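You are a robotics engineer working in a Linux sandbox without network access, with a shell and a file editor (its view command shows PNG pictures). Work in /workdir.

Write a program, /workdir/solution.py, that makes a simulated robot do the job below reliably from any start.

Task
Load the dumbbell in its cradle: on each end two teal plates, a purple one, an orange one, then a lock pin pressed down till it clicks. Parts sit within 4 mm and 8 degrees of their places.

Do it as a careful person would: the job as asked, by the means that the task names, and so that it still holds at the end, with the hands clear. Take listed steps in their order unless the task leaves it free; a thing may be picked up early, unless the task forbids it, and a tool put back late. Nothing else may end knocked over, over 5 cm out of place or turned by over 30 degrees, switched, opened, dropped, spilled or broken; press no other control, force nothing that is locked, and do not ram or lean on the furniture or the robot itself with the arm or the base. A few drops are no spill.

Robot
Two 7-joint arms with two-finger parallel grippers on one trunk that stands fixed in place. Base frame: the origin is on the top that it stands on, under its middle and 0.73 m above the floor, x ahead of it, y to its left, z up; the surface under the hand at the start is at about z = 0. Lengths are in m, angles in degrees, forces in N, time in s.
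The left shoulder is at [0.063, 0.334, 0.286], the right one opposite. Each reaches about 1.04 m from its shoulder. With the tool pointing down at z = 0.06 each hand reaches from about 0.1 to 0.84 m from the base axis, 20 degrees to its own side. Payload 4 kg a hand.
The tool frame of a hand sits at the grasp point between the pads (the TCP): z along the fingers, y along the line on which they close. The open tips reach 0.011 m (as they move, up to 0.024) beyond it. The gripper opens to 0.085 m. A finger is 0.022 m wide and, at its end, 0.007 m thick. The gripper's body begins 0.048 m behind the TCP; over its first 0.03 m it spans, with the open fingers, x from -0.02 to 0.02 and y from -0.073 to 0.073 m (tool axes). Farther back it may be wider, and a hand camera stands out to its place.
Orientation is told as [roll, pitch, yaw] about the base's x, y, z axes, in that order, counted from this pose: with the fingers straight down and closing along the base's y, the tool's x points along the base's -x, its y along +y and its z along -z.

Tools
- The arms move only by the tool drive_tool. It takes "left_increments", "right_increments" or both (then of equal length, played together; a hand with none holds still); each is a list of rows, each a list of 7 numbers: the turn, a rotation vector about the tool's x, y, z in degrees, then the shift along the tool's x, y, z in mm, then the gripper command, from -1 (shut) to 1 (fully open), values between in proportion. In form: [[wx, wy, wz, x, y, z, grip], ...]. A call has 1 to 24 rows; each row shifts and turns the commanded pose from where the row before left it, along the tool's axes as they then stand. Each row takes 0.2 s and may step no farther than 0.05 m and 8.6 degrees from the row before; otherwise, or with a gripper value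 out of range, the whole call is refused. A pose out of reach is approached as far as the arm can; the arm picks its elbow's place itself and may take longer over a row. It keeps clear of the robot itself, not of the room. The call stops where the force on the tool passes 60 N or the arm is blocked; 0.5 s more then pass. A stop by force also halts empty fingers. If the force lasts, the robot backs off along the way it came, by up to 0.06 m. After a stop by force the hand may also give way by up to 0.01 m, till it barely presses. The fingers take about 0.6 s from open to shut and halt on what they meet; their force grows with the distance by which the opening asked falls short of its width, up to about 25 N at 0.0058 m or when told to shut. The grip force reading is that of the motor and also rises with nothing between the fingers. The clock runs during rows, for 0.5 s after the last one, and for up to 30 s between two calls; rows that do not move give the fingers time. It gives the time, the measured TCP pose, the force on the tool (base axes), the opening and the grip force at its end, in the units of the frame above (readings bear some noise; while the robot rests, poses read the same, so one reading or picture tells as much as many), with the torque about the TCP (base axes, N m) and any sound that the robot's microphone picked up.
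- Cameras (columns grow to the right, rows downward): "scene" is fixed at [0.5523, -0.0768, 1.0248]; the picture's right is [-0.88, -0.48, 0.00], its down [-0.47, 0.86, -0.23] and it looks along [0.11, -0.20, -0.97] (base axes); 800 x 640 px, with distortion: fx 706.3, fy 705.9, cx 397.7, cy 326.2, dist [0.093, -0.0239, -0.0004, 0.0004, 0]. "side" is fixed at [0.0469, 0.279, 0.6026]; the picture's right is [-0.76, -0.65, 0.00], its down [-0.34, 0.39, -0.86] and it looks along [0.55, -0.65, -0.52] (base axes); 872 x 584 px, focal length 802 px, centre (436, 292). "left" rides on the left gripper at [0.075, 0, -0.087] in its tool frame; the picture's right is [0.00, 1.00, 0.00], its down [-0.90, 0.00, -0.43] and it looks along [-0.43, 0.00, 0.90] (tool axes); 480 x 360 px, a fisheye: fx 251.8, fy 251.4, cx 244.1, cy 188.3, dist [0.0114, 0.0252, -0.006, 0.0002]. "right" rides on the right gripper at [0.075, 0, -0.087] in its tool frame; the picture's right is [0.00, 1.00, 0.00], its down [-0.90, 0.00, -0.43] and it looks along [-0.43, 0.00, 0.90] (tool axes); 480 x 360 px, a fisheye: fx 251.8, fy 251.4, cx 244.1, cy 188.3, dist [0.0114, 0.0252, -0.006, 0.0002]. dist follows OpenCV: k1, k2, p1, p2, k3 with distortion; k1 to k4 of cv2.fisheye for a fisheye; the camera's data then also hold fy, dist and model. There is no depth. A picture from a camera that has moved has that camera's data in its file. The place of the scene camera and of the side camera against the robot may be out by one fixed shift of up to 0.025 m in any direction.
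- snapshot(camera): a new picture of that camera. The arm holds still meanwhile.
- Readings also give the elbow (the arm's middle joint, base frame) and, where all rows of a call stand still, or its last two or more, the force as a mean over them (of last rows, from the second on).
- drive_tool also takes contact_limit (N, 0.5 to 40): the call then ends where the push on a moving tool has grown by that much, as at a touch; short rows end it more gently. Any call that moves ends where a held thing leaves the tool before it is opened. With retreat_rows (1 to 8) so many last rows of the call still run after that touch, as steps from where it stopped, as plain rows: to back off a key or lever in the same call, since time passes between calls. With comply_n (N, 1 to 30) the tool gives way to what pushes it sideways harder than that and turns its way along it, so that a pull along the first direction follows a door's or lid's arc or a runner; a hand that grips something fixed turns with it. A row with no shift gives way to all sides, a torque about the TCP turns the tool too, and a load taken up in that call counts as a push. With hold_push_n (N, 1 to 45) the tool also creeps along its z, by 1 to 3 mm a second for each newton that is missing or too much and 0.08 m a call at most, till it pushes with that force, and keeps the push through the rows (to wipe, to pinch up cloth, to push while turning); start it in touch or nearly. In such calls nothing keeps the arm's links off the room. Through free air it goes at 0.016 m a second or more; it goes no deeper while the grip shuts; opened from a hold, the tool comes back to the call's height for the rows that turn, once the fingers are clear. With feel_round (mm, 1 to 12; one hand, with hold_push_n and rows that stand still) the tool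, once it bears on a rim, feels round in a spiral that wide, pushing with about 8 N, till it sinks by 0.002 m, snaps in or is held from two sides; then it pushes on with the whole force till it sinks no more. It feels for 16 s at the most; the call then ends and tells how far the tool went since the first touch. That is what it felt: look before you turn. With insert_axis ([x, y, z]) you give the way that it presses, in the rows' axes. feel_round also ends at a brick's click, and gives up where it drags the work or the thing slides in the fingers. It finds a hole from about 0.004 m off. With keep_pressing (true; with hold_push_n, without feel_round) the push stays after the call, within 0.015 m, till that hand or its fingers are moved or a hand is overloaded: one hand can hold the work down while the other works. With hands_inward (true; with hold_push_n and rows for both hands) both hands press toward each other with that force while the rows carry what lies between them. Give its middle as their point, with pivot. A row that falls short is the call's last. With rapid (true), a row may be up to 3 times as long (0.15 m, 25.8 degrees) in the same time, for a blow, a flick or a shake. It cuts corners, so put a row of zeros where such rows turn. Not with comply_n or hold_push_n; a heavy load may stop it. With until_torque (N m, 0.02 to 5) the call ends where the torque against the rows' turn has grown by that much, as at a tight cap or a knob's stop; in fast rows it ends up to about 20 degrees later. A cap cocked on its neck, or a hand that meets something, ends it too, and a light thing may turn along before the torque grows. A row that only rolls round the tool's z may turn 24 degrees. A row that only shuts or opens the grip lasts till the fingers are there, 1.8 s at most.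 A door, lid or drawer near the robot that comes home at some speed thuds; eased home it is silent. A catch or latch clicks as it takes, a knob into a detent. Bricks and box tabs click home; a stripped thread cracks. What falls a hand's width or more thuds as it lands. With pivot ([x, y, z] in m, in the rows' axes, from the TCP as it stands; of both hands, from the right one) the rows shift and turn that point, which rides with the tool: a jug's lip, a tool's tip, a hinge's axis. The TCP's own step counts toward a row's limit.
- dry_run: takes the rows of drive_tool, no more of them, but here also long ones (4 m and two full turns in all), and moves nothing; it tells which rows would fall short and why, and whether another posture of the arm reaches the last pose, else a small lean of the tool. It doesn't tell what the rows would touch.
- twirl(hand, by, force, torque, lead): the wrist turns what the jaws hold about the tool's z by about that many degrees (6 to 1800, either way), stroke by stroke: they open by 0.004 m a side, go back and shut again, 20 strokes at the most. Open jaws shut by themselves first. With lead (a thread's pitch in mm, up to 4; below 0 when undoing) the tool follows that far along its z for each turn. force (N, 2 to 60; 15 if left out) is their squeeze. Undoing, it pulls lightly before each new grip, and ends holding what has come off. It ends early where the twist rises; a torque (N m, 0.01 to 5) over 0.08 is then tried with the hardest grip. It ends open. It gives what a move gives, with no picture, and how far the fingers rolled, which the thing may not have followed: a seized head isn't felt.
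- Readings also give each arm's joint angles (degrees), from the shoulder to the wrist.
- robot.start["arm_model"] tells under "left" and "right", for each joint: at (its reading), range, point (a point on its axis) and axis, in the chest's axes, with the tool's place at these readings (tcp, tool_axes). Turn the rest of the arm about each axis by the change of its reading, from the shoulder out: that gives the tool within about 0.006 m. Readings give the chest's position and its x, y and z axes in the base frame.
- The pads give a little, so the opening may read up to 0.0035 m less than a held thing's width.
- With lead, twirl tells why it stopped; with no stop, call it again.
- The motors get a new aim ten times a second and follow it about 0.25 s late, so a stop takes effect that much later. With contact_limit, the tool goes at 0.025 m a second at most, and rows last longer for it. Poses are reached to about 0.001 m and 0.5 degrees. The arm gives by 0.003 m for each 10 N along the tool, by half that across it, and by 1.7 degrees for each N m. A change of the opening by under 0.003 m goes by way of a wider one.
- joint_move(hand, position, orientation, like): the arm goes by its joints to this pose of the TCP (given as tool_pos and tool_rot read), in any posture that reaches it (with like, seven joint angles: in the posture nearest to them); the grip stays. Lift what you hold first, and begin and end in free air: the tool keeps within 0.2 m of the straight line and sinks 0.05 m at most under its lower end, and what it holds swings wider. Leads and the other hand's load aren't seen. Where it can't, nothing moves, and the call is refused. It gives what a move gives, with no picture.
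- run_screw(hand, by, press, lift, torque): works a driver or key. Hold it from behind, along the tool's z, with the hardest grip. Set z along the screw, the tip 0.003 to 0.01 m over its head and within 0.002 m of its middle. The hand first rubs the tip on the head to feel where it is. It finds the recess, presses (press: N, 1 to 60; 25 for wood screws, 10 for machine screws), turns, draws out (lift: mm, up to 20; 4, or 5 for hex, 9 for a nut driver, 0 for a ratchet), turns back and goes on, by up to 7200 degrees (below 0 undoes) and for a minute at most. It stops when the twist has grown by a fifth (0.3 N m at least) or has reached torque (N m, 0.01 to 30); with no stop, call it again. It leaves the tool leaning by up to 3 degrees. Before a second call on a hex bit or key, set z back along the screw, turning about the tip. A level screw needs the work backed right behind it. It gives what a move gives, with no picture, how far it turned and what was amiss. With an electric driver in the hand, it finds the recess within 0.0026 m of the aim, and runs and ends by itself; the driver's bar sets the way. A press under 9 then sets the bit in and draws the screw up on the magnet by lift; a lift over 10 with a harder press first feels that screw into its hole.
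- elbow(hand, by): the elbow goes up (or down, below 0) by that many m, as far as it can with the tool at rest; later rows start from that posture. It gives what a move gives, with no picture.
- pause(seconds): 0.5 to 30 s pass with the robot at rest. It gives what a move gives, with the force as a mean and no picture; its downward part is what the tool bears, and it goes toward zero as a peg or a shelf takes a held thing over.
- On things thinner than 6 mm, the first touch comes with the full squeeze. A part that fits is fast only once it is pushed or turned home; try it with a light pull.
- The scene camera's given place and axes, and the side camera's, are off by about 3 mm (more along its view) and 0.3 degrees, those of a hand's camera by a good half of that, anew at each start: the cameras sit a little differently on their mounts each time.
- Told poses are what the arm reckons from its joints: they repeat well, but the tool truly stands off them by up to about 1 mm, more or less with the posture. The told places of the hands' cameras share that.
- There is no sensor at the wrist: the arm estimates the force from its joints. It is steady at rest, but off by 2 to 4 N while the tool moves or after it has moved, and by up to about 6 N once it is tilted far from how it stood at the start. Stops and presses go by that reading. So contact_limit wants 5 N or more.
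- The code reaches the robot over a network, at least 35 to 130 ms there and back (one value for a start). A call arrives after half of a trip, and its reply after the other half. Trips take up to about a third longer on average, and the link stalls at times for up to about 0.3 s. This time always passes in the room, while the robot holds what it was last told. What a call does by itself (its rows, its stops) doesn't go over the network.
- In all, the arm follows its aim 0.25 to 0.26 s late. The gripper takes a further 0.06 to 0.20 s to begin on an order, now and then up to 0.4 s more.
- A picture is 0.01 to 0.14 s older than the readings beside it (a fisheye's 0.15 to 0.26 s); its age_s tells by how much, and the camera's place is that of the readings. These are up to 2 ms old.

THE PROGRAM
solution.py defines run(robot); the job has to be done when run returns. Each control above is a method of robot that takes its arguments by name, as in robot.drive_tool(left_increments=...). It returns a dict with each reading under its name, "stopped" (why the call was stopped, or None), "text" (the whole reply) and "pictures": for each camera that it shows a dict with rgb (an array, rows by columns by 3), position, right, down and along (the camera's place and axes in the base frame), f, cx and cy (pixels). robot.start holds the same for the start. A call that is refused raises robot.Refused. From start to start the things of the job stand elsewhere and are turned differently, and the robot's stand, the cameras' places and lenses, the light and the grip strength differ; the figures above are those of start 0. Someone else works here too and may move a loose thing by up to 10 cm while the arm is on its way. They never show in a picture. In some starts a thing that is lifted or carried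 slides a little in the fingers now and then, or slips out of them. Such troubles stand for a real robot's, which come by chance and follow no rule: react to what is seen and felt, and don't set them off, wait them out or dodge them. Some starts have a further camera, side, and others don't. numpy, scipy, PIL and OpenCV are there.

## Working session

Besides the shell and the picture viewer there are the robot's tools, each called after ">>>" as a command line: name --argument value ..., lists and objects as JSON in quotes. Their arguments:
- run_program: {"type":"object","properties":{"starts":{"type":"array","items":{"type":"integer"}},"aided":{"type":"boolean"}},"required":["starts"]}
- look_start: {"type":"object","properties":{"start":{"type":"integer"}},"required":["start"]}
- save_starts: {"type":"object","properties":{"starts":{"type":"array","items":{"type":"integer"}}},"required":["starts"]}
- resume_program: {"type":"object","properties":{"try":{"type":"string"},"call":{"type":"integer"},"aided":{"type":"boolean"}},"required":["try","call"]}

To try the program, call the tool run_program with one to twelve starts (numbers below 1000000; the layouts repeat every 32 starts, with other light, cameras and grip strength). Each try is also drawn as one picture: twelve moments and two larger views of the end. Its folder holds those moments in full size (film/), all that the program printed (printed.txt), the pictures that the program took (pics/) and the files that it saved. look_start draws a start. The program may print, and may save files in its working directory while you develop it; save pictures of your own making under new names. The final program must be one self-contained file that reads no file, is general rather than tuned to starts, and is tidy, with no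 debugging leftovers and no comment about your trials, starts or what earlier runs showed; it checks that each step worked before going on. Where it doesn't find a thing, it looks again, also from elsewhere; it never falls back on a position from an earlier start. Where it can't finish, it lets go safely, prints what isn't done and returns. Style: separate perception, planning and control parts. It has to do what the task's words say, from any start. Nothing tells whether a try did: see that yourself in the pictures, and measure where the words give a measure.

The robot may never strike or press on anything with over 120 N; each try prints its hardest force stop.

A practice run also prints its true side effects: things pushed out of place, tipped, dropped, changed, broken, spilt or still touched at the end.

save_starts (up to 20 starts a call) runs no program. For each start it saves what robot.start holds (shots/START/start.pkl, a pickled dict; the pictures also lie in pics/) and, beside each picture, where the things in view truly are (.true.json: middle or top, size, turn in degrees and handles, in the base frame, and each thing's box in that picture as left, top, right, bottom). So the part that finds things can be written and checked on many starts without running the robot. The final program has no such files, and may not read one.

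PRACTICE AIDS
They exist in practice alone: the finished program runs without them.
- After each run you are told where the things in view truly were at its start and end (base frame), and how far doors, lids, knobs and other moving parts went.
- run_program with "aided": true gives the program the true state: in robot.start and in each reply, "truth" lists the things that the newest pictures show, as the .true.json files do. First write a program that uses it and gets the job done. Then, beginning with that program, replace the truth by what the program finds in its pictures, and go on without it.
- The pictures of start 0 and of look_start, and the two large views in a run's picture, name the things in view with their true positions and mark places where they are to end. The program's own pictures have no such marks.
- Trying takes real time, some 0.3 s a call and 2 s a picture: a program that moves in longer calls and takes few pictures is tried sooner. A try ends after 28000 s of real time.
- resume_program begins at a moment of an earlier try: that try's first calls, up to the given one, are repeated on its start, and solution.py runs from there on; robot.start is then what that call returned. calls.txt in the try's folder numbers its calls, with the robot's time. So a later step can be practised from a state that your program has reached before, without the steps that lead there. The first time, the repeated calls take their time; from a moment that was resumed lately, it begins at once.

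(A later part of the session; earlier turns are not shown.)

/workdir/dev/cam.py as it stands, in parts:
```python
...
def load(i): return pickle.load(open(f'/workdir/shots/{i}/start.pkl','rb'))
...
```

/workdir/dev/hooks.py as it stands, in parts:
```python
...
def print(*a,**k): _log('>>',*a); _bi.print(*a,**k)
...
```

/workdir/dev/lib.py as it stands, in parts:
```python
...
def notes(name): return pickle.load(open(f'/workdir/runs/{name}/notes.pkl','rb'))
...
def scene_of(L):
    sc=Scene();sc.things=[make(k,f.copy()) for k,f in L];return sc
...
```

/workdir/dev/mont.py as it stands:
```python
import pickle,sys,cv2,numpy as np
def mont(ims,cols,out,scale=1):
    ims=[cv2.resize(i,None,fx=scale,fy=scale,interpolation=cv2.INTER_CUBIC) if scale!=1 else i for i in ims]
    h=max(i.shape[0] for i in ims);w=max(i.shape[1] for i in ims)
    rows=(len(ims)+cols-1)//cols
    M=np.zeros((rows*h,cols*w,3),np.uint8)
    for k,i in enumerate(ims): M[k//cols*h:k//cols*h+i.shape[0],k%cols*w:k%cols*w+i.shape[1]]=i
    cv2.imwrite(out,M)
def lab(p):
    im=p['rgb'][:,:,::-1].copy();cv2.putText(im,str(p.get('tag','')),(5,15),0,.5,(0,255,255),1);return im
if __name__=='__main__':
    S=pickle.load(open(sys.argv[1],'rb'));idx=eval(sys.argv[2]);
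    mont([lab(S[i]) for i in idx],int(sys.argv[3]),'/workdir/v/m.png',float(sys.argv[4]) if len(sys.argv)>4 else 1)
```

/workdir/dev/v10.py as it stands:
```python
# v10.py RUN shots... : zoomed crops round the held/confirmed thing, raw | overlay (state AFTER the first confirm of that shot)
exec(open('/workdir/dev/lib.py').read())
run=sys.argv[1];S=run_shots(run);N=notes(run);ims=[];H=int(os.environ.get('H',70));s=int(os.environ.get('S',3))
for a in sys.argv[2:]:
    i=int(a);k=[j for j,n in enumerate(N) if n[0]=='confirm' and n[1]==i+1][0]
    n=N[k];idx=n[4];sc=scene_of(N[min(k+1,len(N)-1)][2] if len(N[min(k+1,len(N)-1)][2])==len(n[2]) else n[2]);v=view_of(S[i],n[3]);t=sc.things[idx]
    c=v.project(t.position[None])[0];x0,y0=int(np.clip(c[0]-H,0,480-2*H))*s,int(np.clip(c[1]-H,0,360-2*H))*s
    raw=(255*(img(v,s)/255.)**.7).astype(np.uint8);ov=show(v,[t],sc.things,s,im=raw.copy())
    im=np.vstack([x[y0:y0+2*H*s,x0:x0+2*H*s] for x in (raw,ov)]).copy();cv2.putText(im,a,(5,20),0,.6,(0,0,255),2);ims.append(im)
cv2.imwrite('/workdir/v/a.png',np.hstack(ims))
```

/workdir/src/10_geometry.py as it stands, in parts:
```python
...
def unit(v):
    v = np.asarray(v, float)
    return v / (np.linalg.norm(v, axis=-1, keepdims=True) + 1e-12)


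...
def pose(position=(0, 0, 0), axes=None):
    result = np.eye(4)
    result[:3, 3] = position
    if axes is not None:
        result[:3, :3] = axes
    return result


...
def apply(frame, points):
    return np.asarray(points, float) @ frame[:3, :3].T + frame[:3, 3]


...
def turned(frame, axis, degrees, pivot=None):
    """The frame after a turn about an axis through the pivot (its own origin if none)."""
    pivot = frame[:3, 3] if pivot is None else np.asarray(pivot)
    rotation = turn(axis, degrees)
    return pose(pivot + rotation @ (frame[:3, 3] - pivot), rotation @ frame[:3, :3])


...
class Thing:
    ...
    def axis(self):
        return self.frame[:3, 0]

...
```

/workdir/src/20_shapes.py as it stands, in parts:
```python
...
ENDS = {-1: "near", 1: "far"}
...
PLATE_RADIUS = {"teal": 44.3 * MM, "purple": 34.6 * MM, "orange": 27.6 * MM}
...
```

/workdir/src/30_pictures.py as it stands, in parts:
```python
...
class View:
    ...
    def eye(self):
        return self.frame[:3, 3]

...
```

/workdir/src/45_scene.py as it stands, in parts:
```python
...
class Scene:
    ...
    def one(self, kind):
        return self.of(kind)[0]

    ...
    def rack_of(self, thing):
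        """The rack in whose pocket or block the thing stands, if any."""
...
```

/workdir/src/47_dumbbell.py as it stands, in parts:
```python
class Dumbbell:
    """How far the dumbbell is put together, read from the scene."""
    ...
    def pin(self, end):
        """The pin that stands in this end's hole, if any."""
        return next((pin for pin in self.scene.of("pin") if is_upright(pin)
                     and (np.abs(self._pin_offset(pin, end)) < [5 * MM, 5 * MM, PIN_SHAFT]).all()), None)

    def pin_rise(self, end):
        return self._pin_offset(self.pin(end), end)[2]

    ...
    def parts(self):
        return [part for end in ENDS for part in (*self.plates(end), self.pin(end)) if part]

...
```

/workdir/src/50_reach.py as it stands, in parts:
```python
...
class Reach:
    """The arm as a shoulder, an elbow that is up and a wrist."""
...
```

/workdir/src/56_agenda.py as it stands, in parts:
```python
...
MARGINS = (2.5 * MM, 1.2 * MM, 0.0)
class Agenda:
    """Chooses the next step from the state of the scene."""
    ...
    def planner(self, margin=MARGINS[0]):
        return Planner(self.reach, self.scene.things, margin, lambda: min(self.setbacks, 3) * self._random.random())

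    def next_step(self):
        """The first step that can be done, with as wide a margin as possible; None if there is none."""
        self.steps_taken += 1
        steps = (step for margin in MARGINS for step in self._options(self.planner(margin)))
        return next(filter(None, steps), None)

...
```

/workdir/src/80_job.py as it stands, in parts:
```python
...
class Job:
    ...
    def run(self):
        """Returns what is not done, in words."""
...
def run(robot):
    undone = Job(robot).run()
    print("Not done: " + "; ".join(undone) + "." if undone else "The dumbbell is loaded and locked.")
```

```bash
cd /workdir; export OMP_NUM_THREADS=1; cat > dev/t_q.py <<'EOF'
exec(open('/workdir/dev/lib.py').read())
import re
def fk(st,q):
    m=st['arm_model']['right'];chest=pose(st['chest position'],np.array(st['chest axes']).T)
    T=np.eye(4);P=[]
    for p,a,at,qq in zip(m['point'],m['axis'],m['at'],q):
        P.append(apply(chest@T,p));T=T@turned(np.eye(4),a,qq-at,np.array(p))
    return np.array(P)
def swivel(st,r,q):
    P=fk(st,q);u=unit(P[5]-r.shoulder);up=unit(Z-u[2]*u);e=P[3]-r.shoulder
    return np.degrees(np.arctan2(e@np.cross(u,up),e@up)),P[3]
for f in sorted(glob.glob('/workdir/runs/%s*/log.txt'%sys.argv[1])):
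    out=[];q=None;s=int(f.split('start')[1].split('/')[0]);st=load(s%32);r=Reach(st,'right');mx=0
    for l in open(f):
        m=re.search(r' q \[(.*?)\]',l)
        if m and not l.startswith('  [1] '): q=[int(x) for x in m.group(1).split(',')]
        if l.startswith('STEP Transfer') or l.startswith('SURVEY') or 'elbow' in l: out.append('%s%.0f'%('e'*('elbow' in l),swivel(st,r,q)[0]))
        if 'fell short' in l: out.append('!%.0f%s'%(swivel(st,r,q)[0],(swivel(st,r,q)[1]*1e3).round()))
    print(f.split('/')[-2],' '.join(out))
EOF
python3 dev/t_q.py 017; sed -n 130,147p runs/017_start18/log.txt | sed -E "s/, /,/g; s/gap.*q /q /" | cut -c1-220
```

```text
017_start17 e-6 6 6 14 22 22 20 8 7 7 18 18 11 8 12 1 13 11 11 10 -17 -4 3 13
017_start18 e-13 16 13 12 34 25 !31[ 278. -550.  571.] 34 44 48 28 45 38 43 38 56 52 71 71
017_start21 e-16 75 75 61 69 58 63 69 77 70 78 !63[ 409. -343.  520.] !55[ 373. -345.  567.] !58[ 378. -346.  561.] 81 81 !50[ 348. -343.  593.] !53[ 353. -344.  588.] !54[ 353. -344.  588.]
017_start24 e-2 12 18 12 20 6 9 1 -1 -3 -4 -7 -13 -11 6 3
017_start25 e-15 13 19 8 20 19 9 2 2 1 -0 0 -3 -7 -8 -19 -9 2
017_start26 e1 19 7 3 12 17 8 13 8 13 6 12 7 25
017_start27 e-13 5 9 7 12 4 7 5 8 8 14 7 13 11 24
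017_start28 e-13 1 -10 -5 -18 -20 -22 -24 -19 -23 -18 -22 -16 1
017_start29 e-6 11 22 15 22 8 11 3 3 0 0 13 13 0 -4 0 3 33 47
017_start3 e-10 21 28 29 37 20 28 27 24 16 25 17 40 40 28 18 22
017_start31 e-1 31 24 29 34 34 19 19 29 29
017_start8 e-18 9 9 1 9 9 -23 -6 -12 -11 -14 -10 3 3 2 4 4
STEP Transfer bar [340.9,-381.4,21.3] -> cradle y180 l5|y180 l17 short 0 cost 0.0 cpu 25
  [93] drive 15  t 168.9 [340.1,-389.1,119.0] [-5.2,0.8,-179.9] F [1.1,-1.1,0.7] q [-51,22,-42,130,16,35,-2] 
  [94] drive 4  t 170.2 [339.3,-387.9,99.0] [-5.2,0.8,-179.7] F [0.8,-0.5,0.5] q [-48,24,-39,131,20,31,-5] 
  [95] shot 23 right
    confirm bar True a0.80/227 moved [-0.1,-0.4,-0.1] 0.2deg err [-0.2,-0.8,0.2] tilt 11
  [96] drive 15 {'contact_limit': 10} t 173.9 [340.5,-383.1,28.7] [-5.1,1.1,179.8] F [-0.7,0.3,1.7] q [-34,34,-22,136,30,14,-15] 
    feel short -0.4
  [97] drive 1  t 174.9 [340.4,-383.0,28.5] [-4.6,0.9,179.8] F [-1.3,0.2,0.8] q [-32,34,-22,136,30,14,-16] 
  [98] drive 6  t 176.7 [340.2,-382.7,59.4] [-4.6,0.9,179.8] F [-0.3,-1.0,-3.0] q [-40,30,-32,134,29,22,-15] 
  [99] shot 24 right
    confirm bar True a0.74/143 moved [0.1,-0.9,1.2] 1.5deg err [-0.6,-1.0,1.6] tilt 11
  [100] drive 3  t 178.2 [340.2,-382.8,120.2] [-4.7,0.9,179.8] F [0.2,0.3,-5.3] q [-51,22,-44,130,18,35,-5] 
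  [101] drive 12  t 181.3 [539.8,-417.4,119.7] [-16.7,1.6,179.3] F [-0.5,-0.6,-4.8] q [-45,46,-43,90,15,55,3] 
  [102] drive 4  t 182.6 [539.8,-417.3,105.1] [-16.7,1.5,179.3] F [0.4,-0.1,-4.9] q [-45,47,-42,91,16,53,3] 
  [103] shot 25 right
    confirm bar True a0.78/136 moved [0.1,-0.7,0.5] 0.6deg err [0.1,-0.7,0.9] tilt 2
  [104] drive 4  t 184.3 [541.3,-423.4,98.9] [-16.0,0.8,180.0] F [-0.3,-7.2,9.3] q [-44,48,-41,90,17,54,3] 
>> Setback: the right arm fell short by 8 mm and 1 degrees.
```

```bash
cd /workdir; sed -n 148,156p runs/017_start18/log.txt | sed -E "s/, /,/g; s/q \[.*\]//" | cut -c1-220; echo; sed -n 503,509p runs/017_start18/log.txt | sed -E "s/, /,/g; s/q \[.*\]//" | cut -c1-220;  sed -n 552,571p runs/017_start18/log.txt | sed -E "s/, /,/g; s/q \[[^]]*\]//" | cut -c1-220; sed -n 70,78p runs/017_start18/log.txt | sed -E "s/, /,/g; s/q \[[^]]*\]//" | cut -c1-220
```

```text
  [105] drive 1  t 185.7 [541.4,-423.4,98.9] [-15.9,0.8,-180.0] F [-0.2,0.6,0.9] gap 8.0 0.0  
  [106] drive 8  t 187.9 [540.0,-434.3,151.4] [-16.5,0.5,180.0] F [2.1,0.0,0.2] gap 8.0 0.0  
  [107] drive 2  t 189.0 [539.5,-434.7,209.4] [-16.5,0.6,180.0] F [1.6,1.1,0.2] gap 8.0 0.0  
  [108] drive 17  t 193.0 [316.6,-290.1,211.4] [0.5,3.1,65.1] F [1.4,-0.1,0.8] gap 84.8 0.0  
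  [109] drive 4  t 194.4 [316.6,-290.1,211.4] [0.5,3.1,65.1] F [0.5,0.2,0.5] gap 84.8 0.1  
  [110] shot 26 right
  [111] drive 1  t 195.2 [316.7,-288.7,213.2] [0.5,3.1,65.1] F [0.1,0.1,0.4] gap 84.8 0.1  
  [112] drive 8  t 197.5 [617.9,-291.5,212.6] [0.2,3.3,65.0] F [-2.7,0.7,0.6] gap 84.8 0.0  
  [113] drive 4  t 198.9 [617.5,-291.8,213.0] [0.1,3.3,65.0] F [-2.3,0.7,0.0] gap 84.8 0.0  

STEP Transfer orange [770.5,-234.2,37.7] -> bar y273 l11|y270 l0 short 21 cost 2.5 cpu 40
  [328] drive 1  t 562.2 [431.5,-401.9,143.9] [9.9,0.3,-179.9] F [-0.8,0.5,1.4] gap 28.0 0.0  
  [329] drive 15  t 565.7 [759.9,-252.8,143.9] [4.9,9.9,-86.3] F [0.7,-1.1,-0.6] gap 34.0 0.0  
  [330] drive 4  t 567.1 [759.9,-253.1,144.4] [5.1,9.8,-86.4] F [1.0,-1.6,-0.1] gap 34.0 0.1  
  [331] shot 74 right
    confirm orange False a0.45/56 moved [0.0,0.0,0.0] 0.0deg err [-1.5,-4.2,0.7] tilt 90
>> Setback: the orange plate is not where it should be.
  [361] drive 1  t 614.6 [767.3,-236.2,76.4] [4.1,10.1,-90.3] F [0.0,0.2,1.3] gap 8.0 25.2  
  [362] drive 6  t 616.3 [766.7,-236.8,105.3] [4.0,10.1,-90.3] F [0.4,-0.4,0.0] gap 8.0 24.8  
  [363] shot 82 right
    confirm orange True a0.31/54 moved [0.3,-0.7,0.6] 0.1deg err [-0.3,-0.7,0.6] tilt 94
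    confirm rack True a0.88/249 moved [-0.6,-0.6,-0.0] 0.3deg err [-0.1,-1.6,-0.0] tilt 0
  [364] drive 2  t 617.6 [766.9,-236.1,154.8] [4.0,10.1,-90.3] F [-0.5,-0.9,-1.5] gap 8.0 25.2  
  [365] drive 10  t 620.1 [676.2,-414.3,154.0] [0.3,0.4,-90.0] F [0.8,1.9,-0.1] gap 8.0 25.0  
  [366] drive 5  t 621.7 [676.2,-414.9,108.7] [0.2,0.0,-90.0] F [0.9,-0.3,-0.7] gap 8.0 24.6  
  [367] shot 83 right
    confirm orange True a1.00/54 moved [0.1,-0.8,0.1] 0.1deg err [0.5,-0.7,-0.2] tilt 91
    confirm bar True a0.79/70 moved [-0.0,-0.1,0.0] 0.0deg err [-0.4,-0.4,0.0] tilt 0
  [368] drive 4  t 623.3 [676.4,-414.2,97.7] [0.2,0.0,-90.0] F [2.1,-0.9,-1.8] gap 8.0 25.0  
  [369] drive 9 {'contact_limit': 15} t 625.2 [661.1,-414.4,97.1] [0.2,0.0,-90.0] F [0.8,0.1,0.1] gap 0.0 20.4  stopped in row 7 (right hand): the held thing left the tool; the commanded pose is now the measured one 
    feel short 10.6
>> Setback: the orange plate slipped out of the fingers.
  [370] drive 1  t 626.7 [661.0,-414.4,97.1] [0.2,0.0,-90.0] F [0.7,0.5,0.1] gap 8.0 0.1  
  [371] drive 7  t 628.7 [660.2,-414.5,157.3] [0.2,0.0,-90.0] F [0.9,0.7,0.1] gap 8.0 0.2  
  [372] drive 6  t 630.4 [659.7,-415.1,329.6] [0.3,0.1,-90.0] F [0.7,-0.9,-0.5] gap 8.0 0.0  
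  [373] drive 23  t 635.6 [268.8,-359.0,327.7] [-0.4,-0.2,89.8] F [0.0,-0.1,0.6] gap 85.3 0.0  
  [374] drive 4  t 637.0 [269.0,-359.1,327.7] [-0.2,-0.3,90.0] F [-0.1,-0.1,0.2] gap 85.3 0.0  
  [55] drive 15 {'contact_limit': 10} t 105.6 [340.8,-403.9,33.0] [-20.0,0.8,-179.0] F [0.9,-0.7,0.2] gap 41.2 0.0  
    feel short -0.4
  [56] drive 1  t 106.6 [340.9,-403.6,33.2] [-20.1,0.8,-178.9] F [0.9,0.8,0.5] gap 26.5 24.2  
  [57] drive 6  t 108.4 [341.1,-404.2,62.8] [-20.0,0.8,-178.9] F [0.0,0.5,-5.0] gap 26.5 24.7  
  [58] shot 14 right
    confirm bar True a0.75/145 moved [-0.2,-0.3,-0.2] 0.6deg err [-0.0,-1.1,0.3] tilt 12
  [59] drive 3  t 110.1 [340.4,-404.0,127.5] [-20.0,0.8,-178.9] F [0.2,0.5,-0.4] gap 0.0 13.2  
  [60] drive 10  t 110.8 [340.5,-404.4,127.3] [-20.0,0.9,-179.0] F [0.2,1.3,0.1] gap 0.0 13.3  stopped in row 1 (right hand): the held thing left the tool; the commanded pose is now the measured one 
>> Setback: the right arm was stopped: stopped in row 1 (right hand): the held thing left the tool; the commanded pose is now the measured one.
```

```bash
cd /workdir; export OMP_NUM_THREADS=1 OPENBLAS_NUM_THREADS=1; cat > dev/t_stuck.py <<'EOF'
# t_stuck.py RUN : the scene after the last survey; which loose things can be gripped; next step
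exec(open('/workdir/dev/lib.py').read())
import time
def stuck(run):
    N=notes(run);n=[n for n in N if n[0]=='survey'][-1];sc=scene_of(n[2]);s=int(run.split('start')[1])
    D=Dumbbell(sc);sc.clicked=[D.pin(e) for e in ENDS if D.pin(e) and D.pin_rise(e)<.002]
    return sc,Agenda(Reach(load(s%32),'right'),sc)
if __name__=='__main__':
    sc,ag=stuck(sys.argv[1]);D=Dumbbell(sc);c=sc.one('cradle')
    for t in sc.things:
        if t not in D.parts():
            txt=''
            if t.kind in ('pin',*PLATE_RADIUS) and not sc.rack_of(t):
                for m in MARGINS:
                    P=ag.planner(m);G=P.grasps(t);txt+=' %d/%d'%(sum(P.can_grip(t,g) for g in G),len(G))
            print(t.kind,(t.position*1e3).round(),'rel',((t.position-c.position)*1e3).round(),t.axis.round(2),txt)
    if len(sys.argv)>2:
        t0=time.time();st=ag.next_step();print(st and (type(st).__name__,st[0].kind,st[2].berth.host.kind if isinstance(st,Transfer) else ''),time.time()-t0)
EOF
python3 dev/t_stuck.py 017_start8; python3 dev/t_stuck.py 017_start29;  grep -n "STEP\|>>" runs/017_start29/log.txt | tail -8 | cut -c1-140; sed -n 408,416p runs/017_start8/log.txt | sed -E "s/, /,/g; s/q \[[^]]*\]//" | cut -c1-200
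```

```text
cradle [ 639. -416.    0.] rel [0. 0. 0.] [ 1. -0. -0.] 
rack [ 483. -195.   -0.] rel [-156.  221.   -0.] [ 1. -0. -0.] 
rack [ 718. -207.   -0.] rel [ 79. 209.  -0.] [-1.   0.1 -0. ] 
orange [ 393. -194.   38.] rel [-246.  222.   38.] [1.   0.   0.02] 
orange [ 763. -212.   38.] rel [124. 205.  38.] [-1.    0.09  0.01] 
rest [ 639. -309.   -0.] rel [  0. 107.  -0.] [ 0.99 -0.1  -0.  ] 
pin [ 573. -195.   46.] rel [-66. 221.  46.] [-0.01 -0.   -1.  ] 
pin [ 639. -251.   34.] rel [  0. 165.  34.] [-0.02  0.02 -1.  ]  768/960 768/960 768/960
bar [ 638. -416.   59.] rel [-1. -0. 59.] [ 1. -0. -0.] 
purple [ 820. -421.    4.] rel [181.  -5.   4.] [ 0.02 -0.01 -1.  ]  0/768 0/768 0/768
cradle [ 540. -416.   -0.] rel [0. 0. 0.] [ 1. -0. -0.] 
rack [ 318. -214.   -0.] rel [-222.  202.   -0.] [ 1. -0.  0.] 
rack [ 712. -218.   -0.] rel [172. 198.  -0.] [-1.   0.1  0. ] 
bar [ 542. -416.   59.] rel [ 2.  0. 59.] [ 1. -0. -0.] 
rest [ 540. -306.   -0.] rel [  0. 110.   0.] [ 1. -0. -0.] 
pin [ 583. -368.   20.] rel [43. 48. 20.] [ 0.76 -0.65  0.01]  0/760 0/760 0/760
415:STEP Transfer orange [756.7, -222.6, 37.7] -> bar y264 l10|y270 l0 short 20 cost 0.0 cpu 28
442:STEP Stroke orange [653.8, -416.2, 58.0]  cpu 29
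454:STEP Transfer pin [377.5, -305.6, 34.0] -> bar y225 l8|y180 l7 short 0 cost 0.0 cpu 29
480:STEP Stroke pin [435.8, -415.9, 82.3]  cpu 30
493:STEP Transfer pin [407.4, -213.1, 46.0] -> bar y255 l0|y195 l0 short 2 cost 0.5 cpu 31
507:>> Setback: the right arm was stopped: stopped in row 15 (right hand): the held thing left the tool; the commanded pose is now the measu
604:>> Not done: the far end is not locked.
605:>> real 1477 s, cpu 44 s
  [266] drive 3  t 457.0 [771.6,-409.2,170.1] [3.8,-9.8,-90.6] F [-1.3,1.4,-1.5] gap 10.1 42.9  
  [267] drive 6  t 458.7 [771.8,-409.4,109.6] [3.8,-9.8,-90.7] F [-1.6,0.7,-1.1] gap 10.1 42.9  
  [268] shot 60 right
    confirm purple True a0.96/68 moved [0.3,0.5,-0.6] 0.2deg err [-0.4,-1.6,-0.3] tilt 86
    confirm bar True a0.76/87 moved [0.4,-0.0,0.0] 0.0deg err [-0.7,-1.2,0.0] tilt 0
  [269] drive 4  t 460.4 [772.9,-409.8,98.0] [3.8,-9.9,-90.7] F [-1.1,0.8,1.6] gap 0.0 34.2  
  [270] drive 11 {'contact_limit': 15} t 461.1 [773.3,-409.4,97.9] [3.8,-9.9,-90.7] F [-0.6,0.0,0.8] gap 0.0 34.6  stopped in row 2 (right hand): the held thing left the tool; the commanded pose is no
    feel short 31.8
>> Setback: the purple plate slipped out of the fingers.
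```

```bash
cd /workdir; export OMP_NUM_THREADS=1 OPENBLAS_NUM_THREADS=1; grep -n "STEP\|>>" runs/017_start31/log.txt | cut -c1-140; n=$(grep -n "STEP Transfer pin" runs/017_start31/log.txt | head -1 | cut -d: -f1); sed -n "$((n)),$((n+24))p" runs/017_start31/log.txt | sed -E "s/, /,/g; s/q \[[^]]*\]//" | cut -c1-170
```

```text
37:STEP Transfer bar [640.4, -405.7, 32.2] -> cradle y180 l0|y180 l1 short 0 cost 0.0 cpu 16
68:STEP Transfer pin [739.6, -442.3, 7.3] -> bench y226 l4|y225 l30 short 0 cost 6.0 cpu 17
84:>> Setback: the pin is not in the fingers as it should be.
133:STEP Transfer pin [740.2, -442.3, 7.4] -> bench y228 l4|y225 l30 short 0 cost 6.0 cpu 22
149:>> Setback: the pin is not in the fingers as it should be.
197:STEP Transfer pin [740.4, -441.9, 7.4] -> bench y228 l5|y225 l30 short 0 cost 6.0 cpu 27
213:>> Setback: the pin is not in the fingers as it should be.
262:STEP Transfer pin [741.0, -441.6, 7.5] -> bench y230 l5|y225 l30 short 0 cost 6.0 cpu 31
278:>> Setback: the pin is not in the fingers as it should be.
294:>> Not done: the near end lacks plates (teal, teal, purple, orange); the near end is not locked; the far end lacks plates (teal, teal, p
295:>> real 651 s, cpu 31 s
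STEP Transfer pin [739.6,-442.3,7.3] -> bench y226 l4|y225 l30 short 0 cost 6.0 cpu 17
  [55] drive 7  t 104.1 [737.3,-433.8,165.6] [4.3,0.0,-134.1] F [0.0,-0.7,-0.3] gap 30.8 0.1  
  [56] drive 6  t 105.8 [737.4,-433.6,105.7] [4.4,0.1,-134.4] F [0.1,-0.6,0.0] gap 30.8 0.0  
  [57] shot 14 right
    confirm pin True a0.87/42 moved [-0.5,-0.4,0.0] 0.2deg err [0.4,-1.7,-0.7] tilt 91
  [58] drive 15 {'contact_limit': 10} t 109.5 [741.3,-438.0,35.1] [4.4,0.1,-133.9] F [0.2,-0.9,-0.7] gap 30.8 0.1  
    feel short -0.6
  [59] drive 1  t 110.7 [741.5,-438.1,35.5] [4.4,0.1,-133.9] F [0.3,-0.8,0.8] gap 16.4 42.8  
  [60] drive 6  t 112.4 [742.0,-438.2,65.1] [4.4,0.1,-133.9] F [-0.5,-2.5,-1.1] gap 16.4 43.1  
  [61] shot 15 right
    confirm pin True a0.64/24 moved [-0.1,-0.0,0.8] 0.0deg err [0.4,-2.3,0.5] tilt 89
  [62] drive 1  t 113.4 [741.3,-438.3,72.2] [4.4,0.1,-133.9] F [0.5,-1.3,-1.6] gap 16.4 42.6  
  [63] drive 4  t 114.9 [813.8,-422.5,72.2] [0.0,29.8,-134.9] F [-0.5,-0.6,-1.9] gap 16.4 42.5  
  [64] drive 4  t 116.3 [813.6,-422.6,72.2] [0.0,29.7,-134.9] F [-0.3,-0.8,-1.7] gap 16.4 42.1  
  [65] shot 16 right
    confirm pin False a0.13/22 moved [0.0,0.0,0.0] 0.0deg err [0.7,-1.9,-1.0] tilt 85
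>> Setback: the pin is not in the fingers as it should be.
  [66] drive 1  t 117.3 [813.6,-422.8,73.2] [0.0,29.7,-134.9] F [0.2,-0.5,-1.9] gap 16.4 43.0  
  [67] drive 4  t 118.8 [740.7,-437.5,73.3] [4.8,-0.1,-134.1] F [0.7,-0.6,-1.6] gap 16.4 42.0  
  [68] drive 4  t 120.1 [740.9,-437.5,73.5] [4.8,0.0,-134.1] F [0.7,-0.8,-1.2] gap 16.4 43.0  
  [69] shot 17 right
    confirm pin True a0.78/23 moved [-0.1,-0.1,-0.5] 0.0deg err [0.4,-1.9,-1.3] tilt 90
  [70] drive 4  t 121.7 [741.2,-437.7,61.3] [4.3,-0.1,-134.1] F [0.1,-0.5,-1.0] gap 16.4 42.9  
  [71] drive 10 {'contact_limit': 8} t 124.3 [741.7,-437.8,35.5] [4.5,0.0,-134.1] F [-0.2,0.6,1.9] gap 16.4 42.7  
    feel short 2.3
```

```bash
cd /workdir; export OMP_NUM_THREADS=1 OPENBLAS_NUM_THREADS=1; sed -i 's/c=v.project(t.position\[None\])\[0\]/t=t if np.linalg.norm(t.position-n[2][idx][1][:3,3])<.02 else make(t.kind,n[2][idx][1]);c=v.project(t.position[None])[0]/' dev/v10.py; python3 dev/v10.py 017_start31 15 16 17
```

```text
(no output)
```

View /workdir/v/a.png

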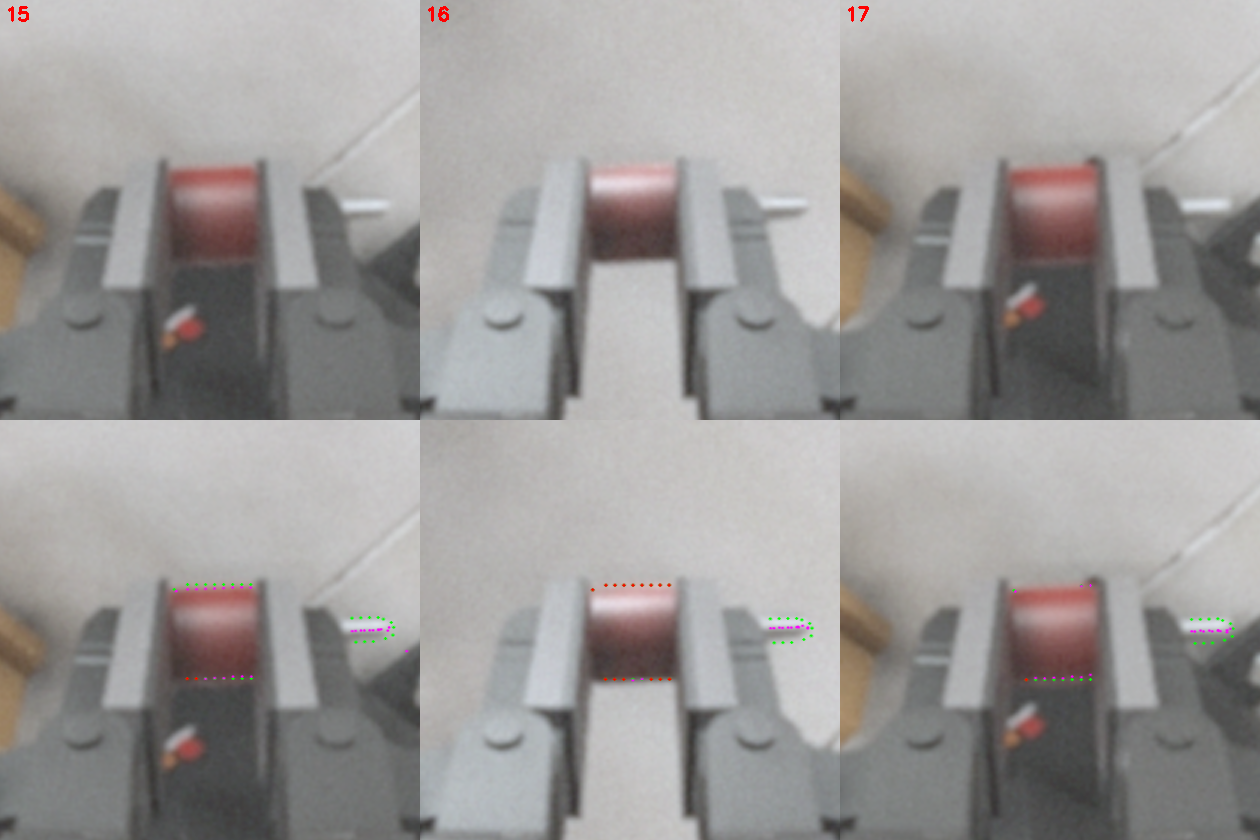

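```bash
cd /workdir && wc -l src/*.py && ls dev runs | head -150
```

```text
    12 src/00_head.py
   251 src/10_geometry.py
   145 src/20_shapes.py
   273 src/30_pictures.py
   169 src/40_search.py
   275 src/45_scene.py
    85 src/47_dumbbell.py
    91 src/50_reach.py
   211 src/52_grasps.py
   210 src/54_planner.py
   188 src/56_agenda.py
   102 src/60_arm.py
   197 src/70_skills.py
    98 src/80_job.py
  2307 total
dev:
build.py
cam.py
e1.py
e2.py
e3.py
e4.py
e_lib.py
e_views.py
ed.py
hooks.py
lg.sh
lib.py
mk_truth.py
mont.py
t_cal.py
t_drop.py
t_held.py
t_hole.py
t_hover.py
t_pin.py
t_pins.py
t_plan.py
t_q.py
t_roll.py
t_roll2.py
t_search.py
t_shape.py
t_stuck.py
t_survey.py
t_v.py
tools_a.py
trace.py
v1.py
v10.py
v2.py
v3.py
v4.py
v5.py
v6.py
v7.py
v8.py
v9.py
x_base.py

runs:
003_start0
004_start0
005_start0
005_start7
006_start22
007_start22
008_start0
008_start14
008_start16
008_start17
008_start18
008_start2
008_start23
008_start3
008_start31
008_start5
008_start8
008_start9
009_start14
009_start15
009_start19
009_start23
009_start31
009_start4
009_start8
009_start9
010_start11
010_start22
011_start11
011_start22
012_start0
012_start11
012_start22
013_start1
013_start12
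013_start2
013_start3
013_start4
013_start5
013_start6
013_start7
013_start9
014_start10
014_start13
014_start14
014_start15
014_start16
014_start17
014_start19
014_start22
014_start23
014_start3
014_start5
014_start8
015_start17
015_start18
015_start20
015_start21
015_start24
015_start25
015_start26
015_start27
015_start28
015_start3
015_start31
015_start8
016_start20
017_start17
017_start18
017_start21
017_start24
017_start25
017_start26
017_start27
017_start28
017_start29
017_start3
017_start31
017_start8
```

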